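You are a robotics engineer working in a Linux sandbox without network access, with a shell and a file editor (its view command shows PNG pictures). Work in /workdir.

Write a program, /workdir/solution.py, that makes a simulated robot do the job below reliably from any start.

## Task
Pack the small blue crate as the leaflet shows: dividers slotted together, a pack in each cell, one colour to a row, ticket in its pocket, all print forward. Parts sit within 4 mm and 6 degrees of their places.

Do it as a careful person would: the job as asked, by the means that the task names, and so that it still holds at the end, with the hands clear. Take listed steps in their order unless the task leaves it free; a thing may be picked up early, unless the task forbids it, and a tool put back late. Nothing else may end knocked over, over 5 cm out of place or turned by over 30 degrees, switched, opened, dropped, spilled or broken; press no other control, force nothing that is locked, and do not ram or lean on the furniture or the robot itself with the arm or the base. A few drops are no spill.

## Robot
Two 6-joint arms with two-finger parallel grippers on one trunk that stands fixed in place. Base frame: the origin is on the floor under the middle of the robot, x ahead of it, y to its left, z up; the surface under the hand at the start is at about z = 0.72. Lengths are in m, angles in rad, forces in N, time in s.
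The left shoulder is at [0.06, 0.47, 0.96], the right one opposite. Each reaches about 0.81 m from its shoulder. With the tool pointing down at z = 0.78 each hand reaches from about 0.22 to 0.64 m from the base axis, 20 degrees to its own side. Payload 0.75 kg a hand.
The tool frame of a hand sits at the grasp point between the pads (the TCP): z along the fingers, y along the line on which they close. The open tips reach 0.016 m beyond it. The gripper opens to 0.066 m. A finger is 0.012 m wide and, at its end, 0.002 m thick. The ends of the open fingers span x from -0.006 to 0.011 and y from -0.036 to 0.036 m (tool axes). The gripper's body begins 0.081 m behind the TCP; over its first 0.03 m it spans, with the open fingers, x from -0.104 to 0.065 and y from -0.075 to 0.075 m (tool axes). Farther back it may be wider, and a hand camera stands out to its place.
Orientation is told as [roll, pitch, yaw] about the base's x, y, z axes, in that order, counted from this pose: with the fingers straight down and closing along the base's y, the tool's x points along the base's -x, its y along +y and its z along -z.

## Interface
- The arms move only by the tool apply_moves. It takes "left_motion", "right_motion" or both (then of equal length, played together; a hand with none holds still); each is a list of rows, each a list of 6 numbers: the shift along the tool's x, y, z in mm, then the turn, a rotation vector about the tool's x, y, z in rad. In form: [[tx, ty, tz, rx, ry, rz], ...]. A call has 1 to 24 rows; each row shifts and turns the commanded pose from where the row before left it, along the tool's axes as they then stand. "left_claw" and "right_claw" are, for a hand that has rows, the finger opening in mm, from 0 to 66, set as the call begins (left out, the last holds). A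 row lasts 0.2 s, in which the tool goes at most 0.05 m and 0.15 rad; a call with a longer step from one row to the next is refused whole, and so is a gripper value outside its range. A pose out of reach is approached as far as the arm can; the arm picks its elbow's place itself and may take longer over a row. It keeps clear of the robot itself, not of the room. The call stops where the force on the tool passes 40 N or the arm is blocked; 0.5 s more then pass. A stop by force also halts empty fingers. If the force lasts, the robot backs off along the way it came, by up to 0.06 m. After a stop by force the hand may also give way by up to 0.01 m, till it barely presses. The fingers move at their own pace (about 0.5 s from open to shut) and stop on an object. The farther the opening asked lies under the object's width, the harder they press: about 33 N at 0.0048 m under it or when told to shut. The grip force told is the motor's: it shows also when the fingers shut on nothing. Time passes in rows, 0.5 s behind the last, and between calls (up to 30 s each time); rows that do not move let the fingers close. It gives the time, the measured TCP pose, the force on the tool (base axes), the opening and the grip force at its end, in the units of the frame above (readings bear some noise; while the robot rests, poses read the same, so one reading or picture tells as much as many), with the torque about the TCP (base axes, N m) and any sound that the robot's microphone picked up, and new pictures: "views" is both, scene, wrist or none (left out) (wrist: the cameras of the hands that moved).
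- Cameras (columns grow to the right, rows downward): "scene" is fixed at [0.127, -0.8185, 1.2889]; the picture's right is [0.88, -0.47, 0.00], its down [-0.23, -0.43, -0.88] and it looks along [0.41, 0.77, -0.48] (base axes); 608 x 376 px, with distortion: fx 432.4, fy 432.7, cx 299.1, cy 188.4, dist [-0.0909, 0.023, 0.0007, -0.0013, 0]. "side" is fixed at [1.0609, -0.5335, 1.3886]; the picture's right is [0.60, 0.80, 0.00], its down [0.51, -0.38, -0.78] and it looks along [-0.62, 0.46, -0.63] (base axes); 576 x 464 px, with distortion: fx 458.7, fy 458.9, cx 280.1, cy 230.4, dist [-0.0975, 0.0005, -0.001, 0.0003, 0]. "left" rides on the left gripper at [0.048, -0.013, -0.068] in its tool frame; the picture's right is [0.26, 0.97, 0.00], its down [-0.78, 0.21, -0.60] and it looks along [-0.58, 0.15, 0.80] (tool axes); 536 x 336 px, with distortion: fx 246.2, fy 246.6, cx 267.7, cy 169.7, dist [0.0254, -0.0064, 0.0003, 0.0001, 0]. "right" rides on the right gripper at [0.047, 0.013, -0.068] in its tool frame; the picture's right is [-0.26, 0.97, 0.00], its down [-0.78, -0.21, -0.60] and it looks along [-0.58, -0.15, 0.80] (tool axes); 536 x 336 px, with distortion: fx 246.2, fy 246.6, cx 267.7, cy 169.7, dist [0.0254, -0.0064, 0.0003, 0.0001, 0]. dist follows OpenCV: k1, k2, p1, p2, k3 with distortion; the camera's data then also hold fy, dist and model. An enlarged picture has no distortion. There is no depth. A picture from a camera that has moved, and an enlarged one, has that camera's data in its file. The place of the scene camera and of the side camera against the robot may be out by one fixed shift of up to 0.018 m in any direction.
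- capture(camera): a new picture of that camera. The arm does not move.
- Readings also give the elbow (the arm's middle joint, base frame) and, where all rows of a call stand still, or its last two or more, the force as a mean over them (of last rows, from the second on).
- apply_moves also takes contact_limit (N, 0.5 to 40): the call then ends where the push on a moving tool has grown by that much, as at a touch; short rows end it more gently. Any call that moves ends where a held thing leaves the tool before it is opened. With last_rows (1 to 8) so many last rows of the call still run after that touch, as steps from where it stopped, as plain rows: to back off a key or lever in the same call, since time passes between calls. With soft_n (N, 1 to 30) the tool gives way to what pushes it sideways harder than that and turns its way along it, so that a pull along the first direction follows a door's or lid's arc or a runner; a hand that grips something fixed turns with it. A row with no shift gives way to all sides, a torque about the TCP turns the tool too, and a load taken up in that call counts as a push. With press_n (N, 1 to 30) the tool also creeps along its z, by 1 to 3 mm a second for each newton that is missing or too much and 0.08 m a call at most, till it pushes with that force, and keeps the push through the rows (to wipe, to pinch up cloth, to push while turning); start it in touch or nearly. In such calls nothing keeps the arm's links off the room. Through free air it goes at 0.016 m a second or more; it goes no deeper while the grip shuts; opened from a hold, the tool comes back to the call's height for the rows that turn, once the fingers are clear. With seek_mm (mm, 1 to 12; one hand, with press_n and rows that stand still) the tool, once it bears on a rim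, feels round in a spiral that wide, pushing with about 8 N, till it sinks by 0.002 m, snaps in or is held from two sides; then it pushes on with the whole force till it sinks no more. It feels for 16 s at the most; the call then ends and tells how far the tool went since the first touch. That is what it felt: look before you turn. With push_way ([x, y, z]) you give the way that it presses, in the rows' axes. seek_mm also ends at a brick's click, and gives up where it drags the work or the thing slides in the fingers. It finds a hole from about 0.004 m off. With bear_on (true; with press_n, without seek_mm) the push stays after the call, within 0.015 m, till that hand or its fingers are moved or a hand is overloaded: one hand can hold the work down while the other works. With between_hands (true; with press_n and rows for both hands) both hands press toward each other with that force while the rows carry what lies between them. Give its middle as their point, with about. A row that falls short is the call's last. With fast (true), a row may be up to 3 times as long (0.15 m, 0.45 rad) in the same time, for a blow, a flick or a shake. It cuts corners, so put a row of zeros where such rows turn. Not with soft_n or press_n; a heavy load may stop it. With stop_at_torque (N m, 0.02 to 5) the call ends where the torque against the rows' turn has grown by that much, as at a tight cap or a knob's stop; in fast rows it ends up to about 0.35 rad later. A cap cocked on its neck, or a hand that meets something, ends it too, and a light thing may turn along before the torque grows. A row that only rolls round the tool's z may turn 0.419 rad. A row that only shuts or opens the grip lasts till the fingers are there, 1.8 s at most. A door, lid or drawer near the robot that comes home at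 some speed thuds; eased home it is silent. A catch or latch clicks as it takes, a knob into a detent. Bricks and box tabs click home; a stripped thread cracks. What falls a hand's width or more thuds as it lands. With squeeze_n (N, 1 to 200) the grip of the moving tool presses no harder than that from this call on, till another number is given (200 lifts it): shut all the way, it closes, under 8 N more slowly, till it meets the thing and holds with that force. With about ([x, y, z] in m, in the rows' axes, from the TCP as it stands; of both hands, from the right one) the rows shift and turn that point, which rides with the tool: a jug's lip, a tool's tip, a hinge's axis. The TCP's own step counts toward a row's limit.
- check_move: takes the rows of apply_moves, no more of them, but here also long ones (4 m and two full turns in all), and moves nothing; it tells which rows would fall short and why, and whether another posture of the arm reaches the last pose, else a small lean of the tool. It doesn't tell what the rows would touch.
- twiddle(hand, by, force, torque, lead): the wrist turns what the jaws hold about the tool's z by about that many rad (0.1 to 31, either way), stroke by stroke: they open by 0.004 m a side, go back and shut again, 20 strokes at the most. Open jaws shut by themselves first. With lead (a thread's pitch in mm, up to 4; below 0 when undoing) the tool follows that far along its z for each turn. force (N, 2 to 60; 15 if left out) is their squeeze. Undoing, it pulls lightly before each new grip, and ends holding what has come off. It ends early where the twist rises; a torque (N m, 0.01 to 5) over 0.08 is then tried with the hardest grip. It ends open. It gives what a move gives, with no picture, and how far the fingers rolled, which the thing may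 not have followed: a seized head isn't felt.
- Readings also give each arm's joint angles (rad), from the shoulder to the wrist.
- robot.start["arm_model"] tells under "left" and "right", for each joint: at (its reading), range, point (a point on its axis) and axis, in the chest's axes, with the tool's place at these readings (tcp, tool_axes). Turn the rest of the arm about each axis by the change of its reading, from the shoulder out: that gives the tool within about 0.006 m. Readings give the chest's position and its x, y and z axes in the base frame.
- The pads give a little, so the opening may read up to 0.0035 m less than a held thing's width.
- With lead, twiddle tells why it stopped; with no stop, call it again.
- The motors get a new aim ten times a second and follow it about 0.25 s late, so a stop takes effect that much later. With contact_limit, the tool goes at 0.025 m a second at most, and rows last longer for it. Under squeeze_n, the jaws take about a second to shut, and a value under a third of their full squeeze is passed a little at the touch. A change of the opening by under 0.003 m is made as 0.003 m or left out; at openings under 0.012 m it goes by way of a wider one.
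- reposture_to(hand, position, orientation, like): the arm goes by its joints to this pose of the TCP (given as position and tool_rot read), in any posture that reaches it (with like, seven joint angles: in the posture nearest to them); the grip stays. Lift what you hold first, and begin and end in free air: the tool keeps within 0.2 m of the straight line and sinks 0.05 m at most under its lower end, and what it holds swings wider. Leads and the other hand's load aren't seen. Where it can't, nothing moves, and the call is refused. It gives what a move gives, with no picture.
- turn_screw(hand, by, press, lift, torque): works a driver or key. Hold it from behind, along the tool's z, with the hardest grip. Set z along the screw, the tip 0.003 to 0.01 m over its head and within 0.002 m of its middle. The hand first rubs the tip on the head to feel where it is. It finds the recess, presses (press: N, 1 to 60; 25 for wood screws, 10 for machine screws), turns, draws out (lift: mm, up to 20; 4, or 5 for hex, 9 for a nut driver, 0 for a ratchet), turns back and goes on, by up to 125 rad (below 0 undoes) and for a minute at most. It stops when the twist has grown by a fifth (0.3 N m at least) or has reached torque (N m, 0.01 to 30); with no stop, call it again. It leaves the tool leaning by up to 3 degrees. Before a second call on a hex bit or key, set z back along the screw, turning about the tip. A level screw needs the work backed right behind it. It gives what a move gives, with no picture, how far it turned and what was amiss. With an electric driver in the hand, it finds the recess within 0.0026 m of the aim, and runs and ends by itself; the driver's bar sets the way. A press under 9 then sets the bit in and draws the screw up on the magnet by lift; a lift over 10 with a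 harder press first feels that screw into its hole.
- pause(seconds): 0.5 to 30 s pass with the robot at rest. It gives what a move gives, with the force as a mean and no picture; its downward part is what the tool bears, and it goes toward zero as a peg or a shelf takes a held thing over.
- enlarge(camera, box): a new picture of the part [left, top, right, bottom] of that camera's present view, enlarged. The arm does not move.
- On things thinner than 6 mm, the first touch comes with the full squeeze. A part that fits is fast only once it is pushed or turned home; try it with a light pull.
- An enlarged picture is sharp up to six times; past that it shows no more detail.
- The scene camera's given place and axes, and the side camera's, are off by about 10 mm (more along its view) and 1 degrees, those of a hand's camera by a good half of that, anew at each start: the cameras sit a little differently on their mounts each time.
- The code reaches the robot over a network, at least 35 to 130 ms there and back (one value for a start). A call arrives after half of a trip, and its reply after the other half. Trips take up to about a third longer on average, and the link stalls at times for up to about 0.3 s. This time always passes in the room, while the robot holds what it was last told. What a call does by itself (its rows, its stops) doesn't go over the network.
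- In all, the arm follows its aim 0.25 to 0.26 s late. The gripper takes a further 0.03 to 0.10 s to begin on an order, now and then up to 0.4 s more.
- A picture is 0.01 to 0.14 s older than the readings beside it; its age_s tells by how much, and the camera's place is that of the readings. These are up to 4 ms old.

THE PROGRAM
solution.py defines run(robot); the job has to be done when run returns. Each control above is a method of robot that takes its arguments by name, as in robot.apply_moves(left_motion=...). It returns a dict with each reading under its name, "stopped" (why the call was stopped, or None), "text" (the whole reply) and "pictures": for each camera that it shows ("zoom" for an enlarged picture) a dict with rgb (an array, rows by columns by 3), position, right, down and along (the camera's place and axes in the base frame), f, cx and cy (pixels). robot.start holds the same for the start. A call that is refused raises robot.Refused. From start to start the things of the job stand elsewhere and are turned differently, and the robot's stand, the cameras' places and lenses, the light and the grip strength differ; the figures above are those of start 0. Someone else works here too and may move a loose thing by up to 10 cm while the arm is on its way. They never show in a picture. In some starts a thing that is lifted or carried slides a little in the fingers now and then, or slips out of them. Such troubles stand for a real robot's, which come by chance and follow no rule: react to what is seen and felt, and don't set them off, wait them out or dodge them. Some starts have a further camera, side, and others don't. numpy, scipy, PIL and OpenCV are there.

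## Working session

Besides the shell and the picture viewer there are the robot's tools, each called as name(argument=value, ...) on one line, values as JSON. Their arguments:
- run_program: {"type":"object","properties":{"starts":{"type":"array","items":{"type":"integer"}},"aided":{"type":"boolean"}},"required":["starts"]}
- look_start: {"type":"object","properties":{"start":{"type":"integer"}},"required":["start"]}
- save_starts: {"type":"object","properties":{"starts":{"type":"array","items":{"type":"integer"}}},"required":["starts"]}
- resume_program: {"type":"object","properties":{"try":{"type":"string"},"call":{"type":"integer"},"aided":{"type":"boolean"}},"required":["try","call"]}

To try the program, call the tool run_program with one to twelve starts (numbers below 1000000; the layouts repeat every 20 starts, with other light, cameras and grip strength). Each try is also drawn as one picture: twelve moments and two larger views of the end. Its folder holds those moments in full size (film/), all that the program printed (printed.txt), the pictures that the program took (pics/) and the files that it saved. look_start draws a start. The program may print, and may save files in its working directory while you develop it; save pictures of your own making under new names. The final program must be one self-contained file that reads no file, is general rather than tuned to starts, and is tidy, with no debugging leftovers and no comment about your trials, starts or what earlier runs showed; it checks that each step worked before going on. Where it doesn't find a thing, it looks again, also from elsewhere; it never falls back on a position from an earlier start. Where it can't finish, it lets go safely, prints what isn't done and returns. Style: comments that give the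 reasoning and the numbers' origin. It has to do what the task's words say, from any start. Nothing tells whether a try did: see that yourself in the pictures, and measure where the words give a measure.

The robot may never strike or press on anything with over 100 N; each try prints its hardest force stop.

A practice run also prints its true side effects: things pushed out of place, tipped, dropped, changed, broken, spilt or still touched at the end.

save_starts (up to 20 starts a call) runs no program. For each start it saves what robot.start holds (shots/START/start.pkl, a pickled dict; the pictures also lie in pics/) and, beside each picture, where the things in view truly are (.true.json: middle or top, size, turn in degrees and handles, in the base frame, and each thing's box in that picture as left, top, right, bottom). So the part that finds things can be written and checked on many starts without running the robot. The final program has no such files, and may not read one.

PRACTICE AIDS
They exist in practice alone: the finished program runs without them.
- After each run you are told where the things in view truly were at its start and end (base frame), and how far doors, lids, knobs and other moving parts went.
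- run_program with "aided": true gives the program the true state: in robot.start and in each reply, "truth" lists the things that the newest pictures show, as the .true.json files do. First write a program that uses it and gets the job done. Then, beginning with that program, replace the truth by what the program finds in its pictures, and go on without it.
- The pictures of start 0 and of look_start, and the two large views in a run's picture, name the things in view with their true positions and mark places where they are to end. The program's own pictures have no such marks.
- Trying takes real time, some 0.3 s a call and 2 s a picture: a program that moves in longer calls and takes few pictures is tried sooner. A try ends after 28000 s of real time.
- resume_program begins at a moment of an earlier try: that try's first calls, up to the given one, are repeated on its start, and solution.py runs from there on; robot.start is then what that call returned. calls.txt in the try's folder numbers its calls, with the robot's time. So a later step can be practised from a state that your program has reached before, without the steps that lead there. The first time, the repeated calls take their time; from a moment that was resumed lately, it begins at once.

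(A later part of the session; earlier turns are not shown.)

```bash
cd /workdir; cat src/40_things.py src/50_eyes.py
```

```text
# ---------------------------------------------------------------------------
# The things of the job; sizes in mm, measured on enlarged pictures of them
# ---------------------------------------------------------------------------

TABLE = 0.72
BOTH = (-1, 1)


def colour_test(hues, saturations):
    """A test whether the hue (degrees) and the saturation of colours lie between these bounds."""
    def test(colours):
        red, green, blue = np.moveaxis(colours, -1, 0)
        hue = np.arctan2(np.sqrt(3) * (green - blue), 2 * red - green - blue) / DEG
        saturation = 1 - colours.min(-1) / np.maximum(colours.max(-1), 1)
        return (hue >= hues[0]) & (hue <= hues[1]) & (saturation >= saturations[0]) & (saturation <= saturations[1])
    return test


def is_blue(colours):
    return colours[..., 2] - colours[..., 0] > 0.2 * (colours[..., 2] + colours[..., 0]) + 6


def edge_test(is_own, stands_out):
    """A test whether colours could lie inside and outside an edge of a thing.

    An edge is an outline or else a crease; it is free where no part of the thing lies behind it. A thing stands
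    out if little round it has its colour.
    """
    def test(inside, outside, outline, free):
        beyond = is_own(outside)
        return is_own(inside) & np.where(
            outline, ~(beyond & free & stands_out), beyond & (inside.sum(-1) > 1.15 * outside.sum(-1)))
    return test


def is_paper_edge(inside, outside, outline, free):
    """Paper has no colour to tell it from the floor and the bags, but it is brighter."""
    is_grey = colour_test((-180, 180), (0, 0.33))
    return is_grey(inside) & ~is_robot(inside) & (
        (outline & ~is_grey(outside)) | (inside.sum(-1) > 1.15 * outside.sum(-1)))


def crate_boxes():
    """The crate's origin is under its middle, x along it, and the pocket (its front) faces -y."""
    boxes = [box((-138, 138), (-76.5, 76.5), (0, 6)), box((-42.4, 42.4), (-80, -85), (26, 82)),
             box((-40, 40), (-93.4, -90.4), (30, 62), 1)]
    for side in BOTH:
        long_wall, short_wall = (side * 76.5, side * 80), (side * 138, side * 141.5)
        for band in ((0, 18), (41, 47), (70, 82)):
            boxes += [box((-141.5, 141.5), long_wall, band), box(short_wall, (-76.5, 76.5), band)]
        boxes += [box((k * 13.9 - 2.75, k * 13.9 + 2.75), long_wall, (18, 70)) for k in range(-10, 11)]
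        boxes += [box(short_wall, (k * 15.5 - 2.75, k * 15.5 + 2.75), (18, 70)) for k in range(-5, 6)]
        boxes += [box((-146, 146), (side * 76.5, side * 84.5), (79.5, 88), 0.9),
                  box((side * 138, side * 146), (-84.5, 84.5), (79.5, 88), 0.9),
                  box((side * 36.5, side * 40), (-84.5, -93.4), (30, 71), 1)]
        for groove, rib in itertools.product(BOTH, BOTH):
            boxes += [box((groove * 46 + rib * 2.3, groove * 46 + rib * 5.3), (side * 76.5, side * 71.5), (5, 66), 1),
                      box((side * 138, side * 133), (groove * 25.5 + rib * 2.3, groove * 25.5 + rib * 5.3), (5, 66), 1)]
    return boxes


CRATE = Shape(crate_boxes(), edge_test(is_blue, True))
CRATE_HULL = Shape([box((-146, 146), (-84.5, 84.5), (79.5, 88), 0.9), box((-141.5, 141.5), (-80, 80), (0, 81))],
                   CRATE.is_own, creased=False)
CRATE_WALLS = Shape([box((-146, 146), (side * 76.5, side * 84.5), (0, 88)) for side in BOTH]
                    + [box((side * 138, side * 146), (-84.5, 84.5), (0, 88)) for side in BOTH]
                    + [box((x * 40.7, x * 51.3), (y * 71.5, y * 76.5), (0, 66)) for x in BOTH for y in BOTH]
                    + [box((x * 133, x * 138), (y * 20.2, y * 30.8), (0, 66)) for x in BOTH for y in BOTH]
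                    + [box((-40, 40), (-93.4, -84.5), (30, 71))])
CRATE_LINES = [(TABLE + height * MM, quarter, halves[quarter % 2] * MM, 2 * halves[1 - quarter % 2] * MM)
               for height, halves in ((88, (146, 84.5)), (0, (141.5, 80))) for quarter in range(4)]


def slotted(half, slot, whole, split):
    """The boxes of a divider: one level is whole, the other is split by two slots."""
    tabs = (-half, -slot - 2), (2 - slot, slot - 2), (slot + 2, half)
    return [box((-half, half), (-1.5, 1.5), whole)] + [box(tab, (-1.5, 1.5), split) for tab in tabs]


class Kind:
    """A kind of part. Its origin is under its middle, x along it, and its print faces -y.

    shape is what the cameras measure, pinched is that in the fingers, and solid is all of it. bite is how far below
    its top it is held, and lean by how many degrees it may stand aslant.

    On its way in it stops at stages: the height of its foot, and how far out that may be along, across and upward.
    They lie just above and just below the ledges on which it could catch (the rim at 88 mm, the dividers at 76, the
    grooves at 66, the pocket at 71 and 62), so that a catch is too light to turn it in the fingers.
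    """

    is_pack = False

    def __init__(self, name, boxes, is_own, bite, homes, stages, lean=0.3):
        self.name, self.bite, self.stages, self.lean = name, bite * MM, stages, lean
        self.shape = self.pinched = self.solid = Shape(boxes, is_own, 3, 3)
        self.half, self.half_thickness, self.height = self.shape.boxes[:, 3:6].max(0)
        self.foot = np.array([[side * self.half, 0, 0] for side in BOTH])
        self.homes = [upright(x * MM, y * MM, z * MM, yaw * DEG) for x, y, z, yaw in homes]

    def ways_round(self, home):
        """The dividers bear no print, so either way round will do for them."""
        return [home, home @ HALF_TURN] if self in DIVIDERS else [home]


class PackKind(Kind):
    """The clear bag shows no steady edges, so a pack is measured by its header card, which the fingers flatten."""

    is_pack = True

    def __init__(self, name, is_own, row):
        header, flattened = (box((-43.3, 43.3), (-half, half), (109, 136), half / 2) for half in (3, 1.8))
        super().__init__(name, [header], edge_test(is_own, False), 18, [(x, row, 6, 0) for x in (0, -92, 92)],
                         [(93, 2.5, 2, 4), (62, 5, 5, 5), (9.5, 1.8, 1.8, 2.5)])
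        self.pinched = Shape([flattened], self.shape.is_own, 3, 3)
        self.solid = Shape([header, box((-38, 38), (-21, 21), (0, 70)), box((-39, 39), (-12, 12), (70, 92))])


CARDBOARD = edge_test(colour_test((15, 44), (0.2, 1)), False)
LONG = Kind("long divider", slotted(137, 46, (0, 35), (35, 70)), CARDBOARD, 22, [(0, y, 6, 0) for y in (-25.5, 25.5)],
            [(94, 1.2, 3, 4), (82, 3, 3, 3.5), (71, 4, 1.2, 3), (60, 4, 2, 3.5), (48, 5, 5, 5), (4, 16, 5, 5)])
SHORT = Kind("short divider", slotted(75.5, 25.5, (35, 70), (0, 35)), CARDBOARD, 18, [(x, 0, 6, 90) for x in (-46, 46)],
             [(94, 1.2, 2, 4), (82, 2, 1.3, 3.5), (70, 3, 1.3, 3.5), (56, 5, 5, 5), (4, 16, 5, 5)])
GREEN = PackKind("green pack", colour_test((75, 170), (0.12, 1)), 51)
YELLOW = PackKind("yellow pack", colour_test((36, 64), (0.2, 1)), 0)
RED = PackKind("red pack", colour_test((-20, 22), (0.25, 1)), -51)
TICKET = Kind("ticket", [box((-34, 34), (-1, 1), (0, 72))], is_paper_edge, 14, [(0, -87.4, 40, 0)],
              [(94, 2.5, 1.5, 4), (77, 1.6, 2, 4), (66, 3, 1.2, 3), (55, 3, 3, 4), (42, 2, 2, 2.5)], lean=2)
DIVIDERS, PRINTED = [LONG, SHORT], [GREEN, YELLOW, RED, TICKET]
KINDS = DIVIDERS + PRINTED      # in the leaflet's order

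# A hand with its fingers a little open, in the tool's axes: the fingers in three steps, rail, camera, drive, wrist.
HAND = Shape([box((-3, 10), (-9, 9), (-8, 16)), box((-10, 15), (-19, 19), (-36, -8)),
              box((-22, 24), (-30, 30), (-78, -36)), box((-20, 24), (-76, 76), (-100, -78)),
              box((46, 68), (-26, 26), (-100, -68)), box((-114, -20), (-23, 23), (-125, -96)),
              box((-35, 46), (-35, 35), (-230, -100))], spacing=12)


@functools.cache
def fingers(opening):
    """The two fingers at an opening (mm), as their own camera sees them: they widen from the tips to the rail."""
    return Shape([box((-4 - 0.17 * back, 10 + 0.2 * back), (side * opening / 2, side * (opening / 2 + 0.45 * back)),
                      (16 - back, 26 - back)) for back in range(10, 90, 10) for side in BOTH], spacing=100)


# ---------------------------------------------------------------------------
# Cameras and calibration
# ---------------------------------------------------------------------------

Shot = collections.namedtuple("Shot", "view arm angles")

# What a hand may give up to get a view, least first: side and height (rad), share of the distance, its own yaw.
VIEW_CHOICES = sorted(itertools.product(np.arange(-8, 9) * 0.2, np.arange(-2, 4) * 0.12, (-0.3, -0.15, 0, 0.15),
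                                        (-0.8, -0.4, 0, 0.4, 0.8)),
                      key=lambda choice: np.linalg.norm(np.multiply(choice, [1, 2, 2.5, 0.6])))


def is_aloft(arm, pose):
    """Whether the arm can hold this pose clear of its own shoulder and well above all that stands on the table."""
    wrist = apply(pose, [0, 0, -arm.hand])
    return (pose[2, 3] > 0.95 and wrist[0] > 0.1 and np.linalg.norm((wrist - arm.shoulder)[:2]) > 0.22
            and arm.room(pose) > 0.14)


def fit_camera(view, crate, doubt, reaches):
    """The crate as a camera sees it that may be off by so many mm, and by a quarter as many degrees."""
    return fit([view], CRATE, crate, spread_about(inverse(crate) @ view.pose, doubt, doubt / 4), reaches)


def spot_crate(view, middle, radius):
    """The crate in a single picture whose camera pose is only roughly known, or None."""
    # The windows all look alike, so they are painted over until the outline is found.
    blue = is_blue(view.rgb).astype(np.uint8)
    outlines = cv2.findContours(blue, cv2.RETR_EXTERNAL, cv2.CHAIN_APPROX_SIMPLE)[0]
    solid = cv2.erode(cv2.drawContours(blue, outlines, -1, 1, cv2.FILLED), np.ones((3, 3)))
    plain = view.repainted(np.where(solid[..., None], (40, 90, 170), view.rgb))
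    found = []
    for x, y, yaw in search_upright([plain], CRATE.is_own, CRATE_LINES, middle, radius, 8 * MM, 3):
        rough = fit([plain], CRATE_HULL, upright(x, y, TABLE, yaw), spread_about(np.eye(4), 15, 4), (40, 25, 14, 8))
        found.append(fit([view], CRATE, rough.pose, spread_about(np.eye(4), 4, 1), (5, 3, 2)))
        if found[-1].share > 0.55:
            break
    return max((one for one in found if one.share > 0.3 and one.count > 200), key=lambda one: one.share, default=None)


class Eyes:
    """The cameras, and where they truly are."""

    def __init__(self, link, arms):
        self.link, self.arms = link, arms
        self.pictures = link.robot.start["pictures"]
        self.fixed = {name: told_pose(picture) for name, picture in self.pictures.items() if name not in arms}

    def pose(self, camera):
        return self.arms[camera].camera() if camera in self.arms else self.fixed[camera]

    def picture(self, camera, points):
        whole = View(camera, self.pictures[camera], self.pose(camera))
        if points is not None:
            pixels = np.clip(whole.project(points), 0, whole.size)
            size = whole.size * max(1 / 6, *(np.ptp(pixels, axis=0) + 12) / whole.size)
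            if size[0] < 0.8 * whole.size[0]:
                corner = np.clip((pixels.min(0) + pixels.max(0) - size) / 2, 0, whole.size - size)
                reply = self.link.call("enlarge", camera=camera, box=[*map(round, np.r_[corner, corner + size])])
                return reply["pictures"]["zoom"]
        return self.link.call("capture", camera=camera)["pictures"][camera]

    def look(self, camera, points=None):
        """A new view; where points are given, enlarged as far as shows them all."""
        view = View(camera, self.picture(camera, points), self.pose(camera))
        for side, arm in self.arms.items():
            view.add_hand(fingers(round(arm.opening() / MM)) if side == camera else HAND, arm.tool())
        return view

    def aim(self, arm, target, heading, distance, elevation):
        """Bring a hand's camera as near as it can get to that place about the target."""
        for swing, rise, nearer, spin in VIEW_CHOICES:
            up, around = elevation + rise, heading + swing
            eye = target + distance * (1 - nearer) * np.array(
                [np.cos(up) * np.cos(around), np.cos(up) * np.sin(around), np.sin(up)])
            pose = arm.looking(eye, target, around + np.pi + spin)
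            if is_aloft(arm, pose):
                arm.travel(pose)
                return arm.set_fingers(66)
        raise Trouble(f"the {arm.side} hand can't get a view")

    def park(self, arm):
        arm.travel(frame([0.32, 0.55 * arm.outward, 1.06]) @ DOWN)

    def first_sight(self):
        """The crate's rough pose: from where the cameras are, else from above the table."""
        middle = np.array([0.42, 0.0])      # of the hands' common reach
        for camera in self.pictures:
            found = spot_crate(self.look(camera), middle, 0.5)
            if found:
                return found.pose
        for arm, other in itertools.permutations(self.arms.values()):
            self.park(other)
            for y in arm.outward * np.array([0.05, 0.25]):
                arm.travel(arm.looking(np.array([0.28, y + 0.1 * arm.outward, 1.15]), np.array([0.42, y, TABLE]), 0))
                found = spot_crate(self.look(arm.side), middle, 0.5)
                if found:
                    return found.pose
        raise Trouble("the crate was not found")

    def calibration_poses(self, arm, crate, random, count=11):
        """Poses high over the table that show the crate, with joint angles as unlike each other as can be."""
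        target, poses = apply(crate, [0, 0, 0.06]), []
        for _ in range(4000):
            eye = np.array([random.uniform(0.18, target[0] + 0.03), arm.outward * random.uniform(-0.12, 0.42),
                            random.uniform(1.0, 1.16)])
            pose = arm.looking(eye, target + random.normal(0, 0.02, 3), random.uniform(-np.pi, np.pi))
            if (-pose[2, 2] > np.cos(42 * DEG) and 0.27 < np.linalg.norm(eye - target) < 0.5
                    and apply(pose, [0, 0, -arm.hand])[0] < target[0] + 0.03 and is_aloft(arm, pose)):
                poses.append(pose)
        if len(poses) < count:
            raise Trouble(f"the {arm.side} hand can't get a view of the crate")
        angles = arm.backward(np.array(poses))
        scaled, chosen = angles / angles.std(0), [angles[:, 5].argmin(), angles[:, 5].argmax()]
        while len(chosen) < count:
            chosen.append(np.linalg.norm(scaled[:, None] - scaled[chosen], axis=2).min(1).argmax())
        return [poses[k] for k in sorted(chosen, key=lambda k: angles[k, 5])]

    def calibrate(self, random):
        """Find the errors of the arms and cameras from views of the crate; gives its pose and the hands' views."""
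        crate, shots = self.first_sight(), []
        for arm, other in itertools.permutations(self.arms.values()):
            self.park(other)
            if shots:
                # Both hands are out of the way now, and their views before and after vouch for the crate's place.
                around = apply(crate, CORNERS * [0.2, 0.14, 0.07] + [0, 0, 0.04])
                fixed_views = [self.look(camera, around) for camera in self.fixed]
            for pose in self.calibration_poses(arm, crate, random):
                arm.travel(pose)
                shots.append(Shot(self.look(arm.side), arm, arm.angles()))
        # Alone, a view can be out by a window's width. Together they place each camera well enough to rule that out.
        crate, _ = self.adjust(crate, shots, [spot_crate(shot.view, crate[:2, 3], 0.3) for shot in shots], 1)
        for doubt, reaches in ((0.3, (6, 4, 2)), (0.1, (4, 2)), (0, (3, 2))):
            # Only the pocket tells the crate's front from its back.
            ways = [(pose, [fit_camera(shot.view, pose, 0.7 + 4 * doubt, reaches) for shot in shots])
                    for pose in (crate, crate @ HALF_TURN)]
            crate, found = max(ways, key=lambda way: sum(one.share for one in way[1]))
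            crate, agreeing = self.adjust(crate, shots, found, doubt)
        if min(agreeing.count(arm) for arm in self.arms.values()) < 9:
            raise Trouble("the views of the crate don't agree")
        for view in fixed_views:
            self.place_fixed(view, crate)
        return crate, [shot.view for shot in shots]

    def place_fixed(self, view, crate):
        """Find a fixed camera's true pose by the crate; one that doesn't show it well is left out."""
        rough = spot_crate(view, crate[:2, 3], 0.3)
        guesses = [fit_camera(view, crate, 8, (30, 15, 8, 4)), *[rough] * bool(rough)]
        found = max((fit_camera(view, facing_like(guess.pose, crate), 4, (4, 3, 2)) for guess in guesses),
                    key=lambda one: one.share)
        say(view.camera, found.share, found.count, _sh(inverse(crate) @ found.pose))
        self.fixed[view.camera] = crate @ inverse(found.pose) @ view.pose
        if found.share < 0.4:
            del self.fixed[view.camera]

    def adjust(self, crate, shots, found, doubt):
        """Set the arms' errors so that all views agree on the crate. Gives its pose and the arms of those that do."""
        sightings = []
        for shot, one in zip(shots, found):
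            if one and one.count > 150:
                # The readings' own steps come to about 0.4 mm and 0.1 degrees at the hand.
                loose = np.c_[spread_about(inverse(one.pose) @ shot.view.pose, 0.4, 0.1),
                              spread_about(np.eye(4), 4 * doubt, 2 * doubt)]
                weight = np.linalg.inv(np.linalg.cholesky(one.covariance + loose @ loose.T))
                sightings.append((shot, inverse(shot.view.pose) @ facing_like(one.pose, crate), weight))

        def unpack(values):
            errors = dict(zip(self.arms.values(), values[3:].reshape(2, 4, 6) * ARM_DOUBT))
            return upright(values[0], values[1], TABLE, values[2]), errors

        def misses(values):
            pose, errors = unpack(values)
            return np.reshape([weight @ untwist(inverse(shot.arm.camera_at(shot.angles, errors[shot.arm]) @ seen) @ pose)
                               for shot, seen, weight in sightings], (-1, 6))

        def tempered(values):
            rows = misses(values)
            squares = (rows ** 2).sum(1, keepdims=True) / 9 + 1e-9
            return np.r_[(rows * np.sqrt(np.log1p(squares) / squares)).ravel(), values[3:], values[:3] - first[:3]]

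        first = np.r_[crate[:2, 3], yaw_of(crate), np.ravel([arm.errors / ARM_DOUBT for arm in self.arms.values()])]
        best = least_squares(tempered, first, ftol=1e-3).x
        crate, errors = unpack(best)
        for shot in shots:
            shot.arm.errors = errors[shot.arm]
            shot.view.pose = shot.arm.camera_at(shot.angles, shot.arm.errors)
        return crate, [shot.arm for (shot, *_), miss in zip(sightings, misses(best)) if np.linalg.norm(miss) < 4]
```

```bash
cd /workdir; cat src/60_bench.py src/90_job.py
```

```text
# ---------------------------------------------------------------------------
# What stands where
# ---------------------------------------------------------------------------

STANDING = TABLE + 0.006        # about where a loose part's foot is: on the table, the tray or in the stand
FOG = Shape([box((-3000, 3000), (-3000, 3000), (-500, 0))], spacing=6000)       # hides all that lies below it
STAND = Shape([box((-72, 72), (-24, 24), (-20, 20))])       # the part of the stand that is round one card
MAP_CELL = 0.006
MAP_X, MAP_Y = np.arange(0.1, 0.8, MAP_CELL), np.arange(-0.6, 0.6, MAP_CELL)


class Part:
    """A part and its pose; home is its place in the crate's frame, once it has been seen to sit there."""

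    def __init__(self, kind, pose):
        self.kind, self.pose, self.home, self.tries = kind, pose, None, 0


def fit_sheet(views, shape, pose, spread, reaches, others):
    """Only its short ends tell where a sheet is along its length, so other places are tried until they match too."""
    def ends(one):
        return one.matched @ (0.05 + unit(one.edges.slopes[:, :3])[:, 0] ** 2)

    first = fit(views, shape, pose, spread, reaches, others)
    for shift in (7, -7, 14, -14, 21, -21) if first.share > 0.3 and first.least_share < 0.25 else ():
        other = fit(views, shape, first.pose @ frame([shift * MM, 0, 0]), spread, (7, 4, 2), others)
        if other.least_share >= 0.25 and ends(other) > ends(first) + 1:
            return other
    return first


def fit_standing(views, kind, pose, others, doubt):
    """Measure a standing part, known to so many mm, by its top 30 mm; lower down, what holds it may hide it."""
    top = frame([0, 0, kind.height])
    pose = upright(*(pose @ top)[:3, 3], yaw_of(pose)) @ inverse(top)
    spread = spread_about(top, [doubt, doubt, doubt / 2], [kind.lean, 0.7, doubt / 2])
    return fit_sheet(views, kind.shape, pose, spread, (2.5 * doubt, doubt + 1, 2),
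                     [*others, (FOG, raised(pose @ top, -0.03))])


def fit_held(views, kind, pose, pinch, others):
    """Measure a pinched part: it may have slid and turned between the fingers, but hardly across them."""
    found = []
    for doubt, reaches in ((2, (6, 3, 2)), (7, (18, 10, 5, 2)), (14, (35, 18, 10, 5, 2))):
        spread = spread_about(frame(pinch), [doubt, 1.5, doubt], [0.4, doubt, 0.7])
        found.append(fit_sheet(views, kind.pinched, pose, spread, reaches, others))
        if found[-1].share > 0.55 and found[-1].least_share > 0.3:
            break
    # A wider search finds some match more easily, so it has to be clearly better.
    return found[np.argmax([one.share * one.count * 0.87 ** number for number, one in enumerate(found)])]


def print_evidence(views, part, others):
    """Above 0 where the pictures show print on the part's -y face or none on the other, below 0 for the reverse.

    One clear view square on to a face counts 1.
    """
    kind, evidence = part.kind, 0
    grid = np.array([[x, 0, z] for z in kind.height - np.linspace(0.008, 0.022, 8)
                     for x in np.linspace(-0.7, 0.7, 30) * kind.half])
    for view in views:
        facing = unit(apply(inverse(part.pose), view.pose[:3, 3]) - grid.mean(0))[1]
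        points = apply(part.pose, grid + [0, np.sign(facing) * kind.half_thickness, 0])
        colours = view.colours(view.project(points))
        if abs(facing) > 0.25 and view.sees(points, others).all() and is_robot(colours).mean() < 0.15:
            # Print varies the brightness along a line by a tenth or more, grain by a fiftieth.
            lines = colours.sum(1).reshape(8, -1)
            roughness = (lines / cv2.blur(lines, (9, 1))).std()
            evidence -= np.clip(roughness / 0.02 - 2, -1, 1) * facing * abs(facing)
    return evidence


def find_parts(views, kind, count, middle, others):
    """Up to so many parts of a kind that stand round the middle, clear of the other things."""
    lines = [(STANDING + kind.height, quarter, kind.half_thickness, 2 * kind.half) for quarter in (1, 3)]
    crest = np.array([[x, 0, kind.height - 0.01] for x in np.linspace(-0.8, 0.8, 9) * kind.half])
    found, parts = [], []
    for x, y, yaw in search_upright(views, kind.shape.is_own, lines, middle, 0.65, 3 * MM, count + 14):
        guess = upright(x, y, STANDING, yaw)
        near = [view for view in views if np.linalg.norm(view.pose[:2, 3] - [x, y]) < 0.42]
        sure = [(kind.solid, one.pose) for one in found if one.share > 0.7 and one.count > 100]
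        if near and len(sure) < count and not touches(apply(guess, crest), others + sure, 0.006).any():
            found.append(fit_standing(near, kind, guess, others, 5))
    for one in sorted(found, key=lambda one: -one.share ** 2 * one.count):
        taken = others + [(kind.solid, part.pose) for part in parts]
        if one.share > 0.5 and one.count > 70 and not touches(apply(one.pose, crest), taken, 0.006).any():
            parts.append(Part(kind, one.pose))
    return parts[:count]


class Bench:
    """The crate, the parts and the bare table, as last seen."""

    def __init__(self, eyes):
        self.eyes, self.random = eyes, np.random.default_rng(0)
        self.parts, self.stands, self.earlier = [], [], []
        self.crate = self.bare = None

    def solids(self, *without):
        return [(CRATE_WALLS, self.crate)] + self.part_solids(*without)

    def part_solids(self, *without):
        return [(part.kind.solid, part.pose) for part in self.parts if part not in without]

    def packed(self):
        return [part for part in self.parts if part.home is not None]

    def loose(self, kind):
        return [part for part in self.parts if part.kind is kind and part.home is None]

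    def vacant(self, kind):
        return [home for home in kind.homes if not any(part.home is home for part in self.parts)]

    def lacking(self, kind):
        return len(self.vacant(kind)) - len(self.loose(kind))

    def holds(self, pose):
        return (abs(apply(inverse(self.crate), pose[:3, 3])[:2]) < [0.146, 0.095]).all()

    def set_crate(self, pose):
        """Note a new pose of the crate; what is in it goes along."""
        level = upright(*pose[:2, 3], TABLE, yaw_of(pose))
        for part in self.packed():
            part.pose = level @ inverse(self.crate) @ part.pose
        self.crate = level

    def track_crate(self, views):
        """Follow the crate, and place each view by it. Tells whether it was still within 12 mm of where it had been."""
        def measure(pose):
            level = facing_like(upright(*pose[:2, 3], TABLE, yaw_of(pose)), before)
            return [fit([view], CRATE, level, spread, (7, 3, 2), self.part_solids()) for view in views]

        def share(fits):
            return sum(one.share * one.count for one in fits) / (sum(one.count for one in fits) + 20)

        before, spread = self.crate, spread_about(np.eye(4), 2, 0.4)        # a calibrated arm is about that good
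        found = measure(before)
        for source in (*views, *self.eyes.fixed):
            if share(found) < 0.55:
                say('CRATE LOST', ' '.join('%.2f/%d' % (one.share, one.count) for one in found))
                rough = spot_crate(source if source in views else self.eyes.look(source), before[:2, 3], 0.35)
                found = max(found, measure(rough.pose), key=share) if rough else found
        if share(found) < 0.4:
            raise Missing("the crate is not where it was")
        weights = [one.count * (one.count > 40 and one.share > 0.6 * share(found)) for one in found]
        self.set_crate(before @ twist(np.average([untwist(inverse(before) @ one.pose) for one in found], 0,
                                                 np.add(weights, 1e-6))))
        for view, one, weight in zip(views, found, weights):
            if weight:
                view.pose = self.crate @ inverse(one.pose) @ view.pose
            view.spread = carried(inverse(view.pose) @ self.crate) @ (spread_of(one.covariance) if weight else spread)
            view.note = '%.2f/%d' % (one.share, one.count)
        return abs(apply(self.crate, CRATE.corners) - apply(before, CRATE.corners)).max() < 12 * MM

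    def nearest_home(self, part):
        homes = self.vacant(part.kind) if part.home is None else [part.home]
        return min(homes, key=lambda home: np.linalg.norm((self.crate @ home - part.pose)[:3, 3]))

    def judge(self, part):
        """Note whether a part sits in its home. Its first tries are held to less than the 4 mm and 6 degrees asked."""
        home, middle = self.nearest_home(part), frame([0, 0, part.kind.height / 2])
        # A divider's ends are hidden in the grooves, but the walls leave it only 1 mm to go that way;
        # likewise the pocket leaves the ticket only 2 mm across.
        limits = np.r_[np.array([16 if part.kind in DIVIDERS else 4, 6 if part.kind is TICKET else 4, 4]) * MM,
                       [6 * DEG] * 3]
        misses = [untwist(inverse(place @ middle) @ part.pose @ middle) / limits
                  for place in part.kind.ways_round(self.crate @ home)]
        worst = np.linalg.norm(np.reshape(misses, (-1, 2, 3)), axis=2).max(1).min()
        say('   judged', part.kind.name, '%.2f' % worst, (min(misses, key=np.linalg.norm) * limits / np.repeat([MM, DEG], 3)).round(1))
        part.home = home if worst < (0.75 if part.tries < 3 else 1) else None

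    def inspect(self):
        """Measure what is in the crate, with each hand looking at it from two sides."""
        target, views = apply(self.crate, [0, 0, 0.11]), []
        for arm, other in itertools.permutations(self.eyes.arms.values()):
            self.eyes.park(other)
            for heading in (165, 95):
                self.eyes.aim(arm, target, heading * DEG * arm.outward, 0.32, 55 * DEG)
                views.append(self.eyes.look(arm.side))
        self.eyes.park(arm)
        views += [self.eyes.look(camera, apply(self.crate, CRATE.corners * [1, 1, 1.7])) for camera in self.eyes.fixed]
        self.track_crate(views)
        inside = [part for part in self.parts if self.holds(part.pose)]
        # Packs hide the dividers, and also keep them in place.
        for part in [part for part in inside if part.kind in PRINTED] or inside:
            guess = facing_like(self.crate @ self.nearest_home(part), part.pose)
            found = fit_standing(views, part.kind, guess, self.solids(part), 3)
            say('   inspected %.2f %.2f/%d' % (found.share, found.least_share, found.count), 'print %.2f' % print_evidence(views, part, self.solids(part)))
            if found.share > 0.45 and found.count > 40:
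                part.pose = found.pose
                self.judge(part)
            elif part.home is None:
                self.parts.remove(part)

    def survey(self):
        """Find the loose parts and the bare table, with each hand looking over its side of the crate."""
        views = []
        for again in range(3):
            for arm, other in itertools.permutations(self.eyes.arms.values()):
                self.eyes.park(other)
                for aside, heading in ((0.2, 180), (0.32, 140), (0.38, 90), (0.26, 70)):
                    target = np.r_[self.crate[:2, 3] + [-0.03, aside * arm.outward], TABLE + 0.1]
                    target[:2] += again * self.random.uniform(-0.06, 0.06, 2)
                    self.eyes.aim(arm, target, (heading + 20 * again) * DEG * arm.outward, 0.38, 58 * DEG)
                    views.append(self.eyes.look(arm.side))
            self.track_crate(views[-8::4])
            self.parts = [part for part in self.parts if self.holds(part.pose)]
            for kind in KINDS:
                if self.lacking(kind):
                    self.parts += find_parts(views, kind, self.lacking(kind), self.crate[:2, 3], self.solids())
            if not any(map(self.lacking, KINDS)):
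                break
        for kind in PRINTED:
            for part in self.loose(kind):
                self.find_print(part, views)
        self.map_table(self.earlier + views)
        self.earlier = []

    def find_print(self, part, views):
        """Turn the part's pose so that its print faces -y; look at it closely where the views leave that open."""
        arm, other = sorted(self.eyes.arms.values(), key=lambda arm: np.linalg.norm(arm.shoulder - part.pose[:3, 3]))
        side = np.sign(apply(inverse(part.pose), arm.shoulder)[1])
        top = apply(part.pose, [0, 0, part.kind.height])
        for elevation in (45, 35, 55):
            if abs(print_evidence(views, part, self.solids(part))) < 0.25:
                self.eyes.park(other)
                self.eyes.aim(arm, top, yaw_of(part.pose) + side * np.pi / 2, 0.3, elevation * DEG)
                views.append(self.eyes.look(arm.side, top + 0.05 * CORNERS))
        if print_evidence(views, part, self.solids(part)) < 0:
            part.pose = part.pose @ HALF_TURN

    def map_table(self, views):
        """The table is bare where most views that reach it show its yellow cloth or its wood."""
        points = np.array([[x, y, TABLE] for x in MAP_X for y in MAP_Y])
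        colours = np.array([view.colours(view.project(points)) for view in views])
        seen = ~is_robot(colours) & [view.sees(points, self.solids()) for view in views]
        bare = (seen & colour_test((28, 68), (0.3, 1))(colours)).sum(0) > 0.6 * seen.sum(0)
        bare |= touches(points, [(CRATE_HULL, self.crate)], 0.012)
        # Specks and scraps of tape, up to 25 square centimetres, are no obstacle.
        _, labels, stats, _ = cv2.connectedComponentsWithStats((~bare).astype(np.uint8).reshape(len(MAP_X), -1))
        bare |= stats[labels.ravel(), cv2.CC_STAT_AREA] * MAP_CELL ** 2 < 0.0025
        # The cards' stand is as brown as the wood, so it is known only by the cards that were seen in it.
        self.stands += [(STAND, part.pose) for kind in (*DIVIDERS, TICKET) for part in self.loose(kind)]
        self.bare = (bare & ~touches(points, self.stands, 0)).reshape(len(MAP_X), -1)

    def is_bare(self, points):
        cells = np.rint((points[..., :2] - [MAP_X[0], MAP_Y[0]]) / MAP_CELL).astype(int) + 1
        return np.pad(self.bare, 1)[tuple(np.moveaxis(np.clip(cells, 0, np.add(self.bare.shape, 1)), -1, 0))]


# ---------------------------------------------------------------------------
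# The job
# ---------------------------------------------------------------------------

MOST_SETBACKS = 8
MOST_STEPS = 40     # there are 14 parts; the rest is for corrections


class Job:
    def __init__(self, robot):
        link = Link(robot)
        self.arms = {side: Arm(link, side) for side in ("right", "left")}
        self.eyes = Eyes(link, self.arms)
        self.bench = Bench(self.eyes)
        self.hands = {arm: Hand(self.bench, arm) for arm in self.arms.values()}
        self.planner, self.steps = None, 0

    def clear_hands(self):
        for hand in self.hands.values():
            hand.withdraw()

    def take_stock(self):
        bench = self.bench
        if bench.crate is None:
            bench.crate, bench.earlier = self.eyes.calibrate(bench.random)
            self.planner = Planner(bench, self.arms)
        if any(bench.holds(part.pose) for part in bench.parts):
            bench.inspect()
        if any(map(bench.vacant, KINDS)):
            bench.survey()

    def carry(self, part, leg, stages):
        bench, hand, place = self.bench, self.hands[leg.arm], leg.place
        say(part.kind.name, leg.arm.side, 'from', _sh(part.pose), 'to', _sh(place), 'grip', _sh(leg.grip))
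        hand.make_room(part.pose, bench.crate @ place)
        hand.take(part, leg.grip)
        try:
            if abs(apply(part.pose, part.kind.foot) - apply(bench.crate @ place, part.kind.foot)).max() < 0.012:
                hand.lower(place, stages, len(stages) - 1)
            else:
                hand.bring(place, stages)
        except Trouble as trouble:
            # Still held and its home still in reach: try once more from the top, watched from another side.
            say('TROUBLE', trouble)
            goal = bench.crate @ place
            if not (hand.holds() and bench.holds(goal) and leg.arm.room(raised(goal, 0.09) @ hand.grip) > 0.05):
                raise
            hand.make_room(part.pose, goal, elsewhere=True)
            hand.bring(place, stages)
        hand.let_go(place)

    def step(self):
        """Take the next step of the leaflet, or set a part right; tells whether there was anything to do."""
        bench, kind = self.bench, next(filter(self.bench.vacant, KINDS), None)
        if kind is None or self.steps == MOST_STEPS:
            return False
        if not bench.loose(kind):
            raise Missing(f"no {kind.name} is left standing")
        self.steps += 1
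        route = self.planner.next_route(kind, 0.07)
        slide = None if route and bench.packed() else self.planner.crate_slide()
        if slide:
            say('shift', slide.arm.side, _sh(bench.crate), '->', _sh(bench.crate @ slide.place), _sh(slide.grip))
            self.hands[slide.arm].slide_crate(slide.grip, slide.place)
            say('   now', _sh(bench.crate))
        elif route:
            for leg in route.legs:
                self.carry(route.part, leg, kind.stages if leg is route.legs[-1] else [(2, 4, 4, 3)])
            route.part.tries += 1
            bench.judge(route.part)
        else:
            raise Trouble(f"no hand can take a {kind.name} to its place")
        return True

    def pack(self):
        """After any setback the hands are cleared and everything is looked at anew."""
        for _ in range(MOST_SETBACKS):
            try:
                self.clear_hands()
                self.take_stock()
                while self.step():
                    if not any(map(self.bench.vacant, KINDS)):
                        self.bench.inspect()
                return
            except Trouble as trouble:
                print(f"Setback: {trouble}.")

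    def stand_down(self):
        try:
            self.clear_hands()
            for arm in self.arms.values():
                self.eyes.park(arm)
        except Trouble as trouble:
            print(f"The hands may not be clear: {trouble}.")
        left = [f"{len(self.bench.vacant(kind))} x {kind.name}" for kind in filter(self.bench.vacant, KINDS)]
        print(f"Not done. Not in place: {', '.join(left)}." if left else "The crate is packed.")


def run(robot):
    job = Job(robot)
    try:
        job.pack()
    finally:
        job.stand_down()
```

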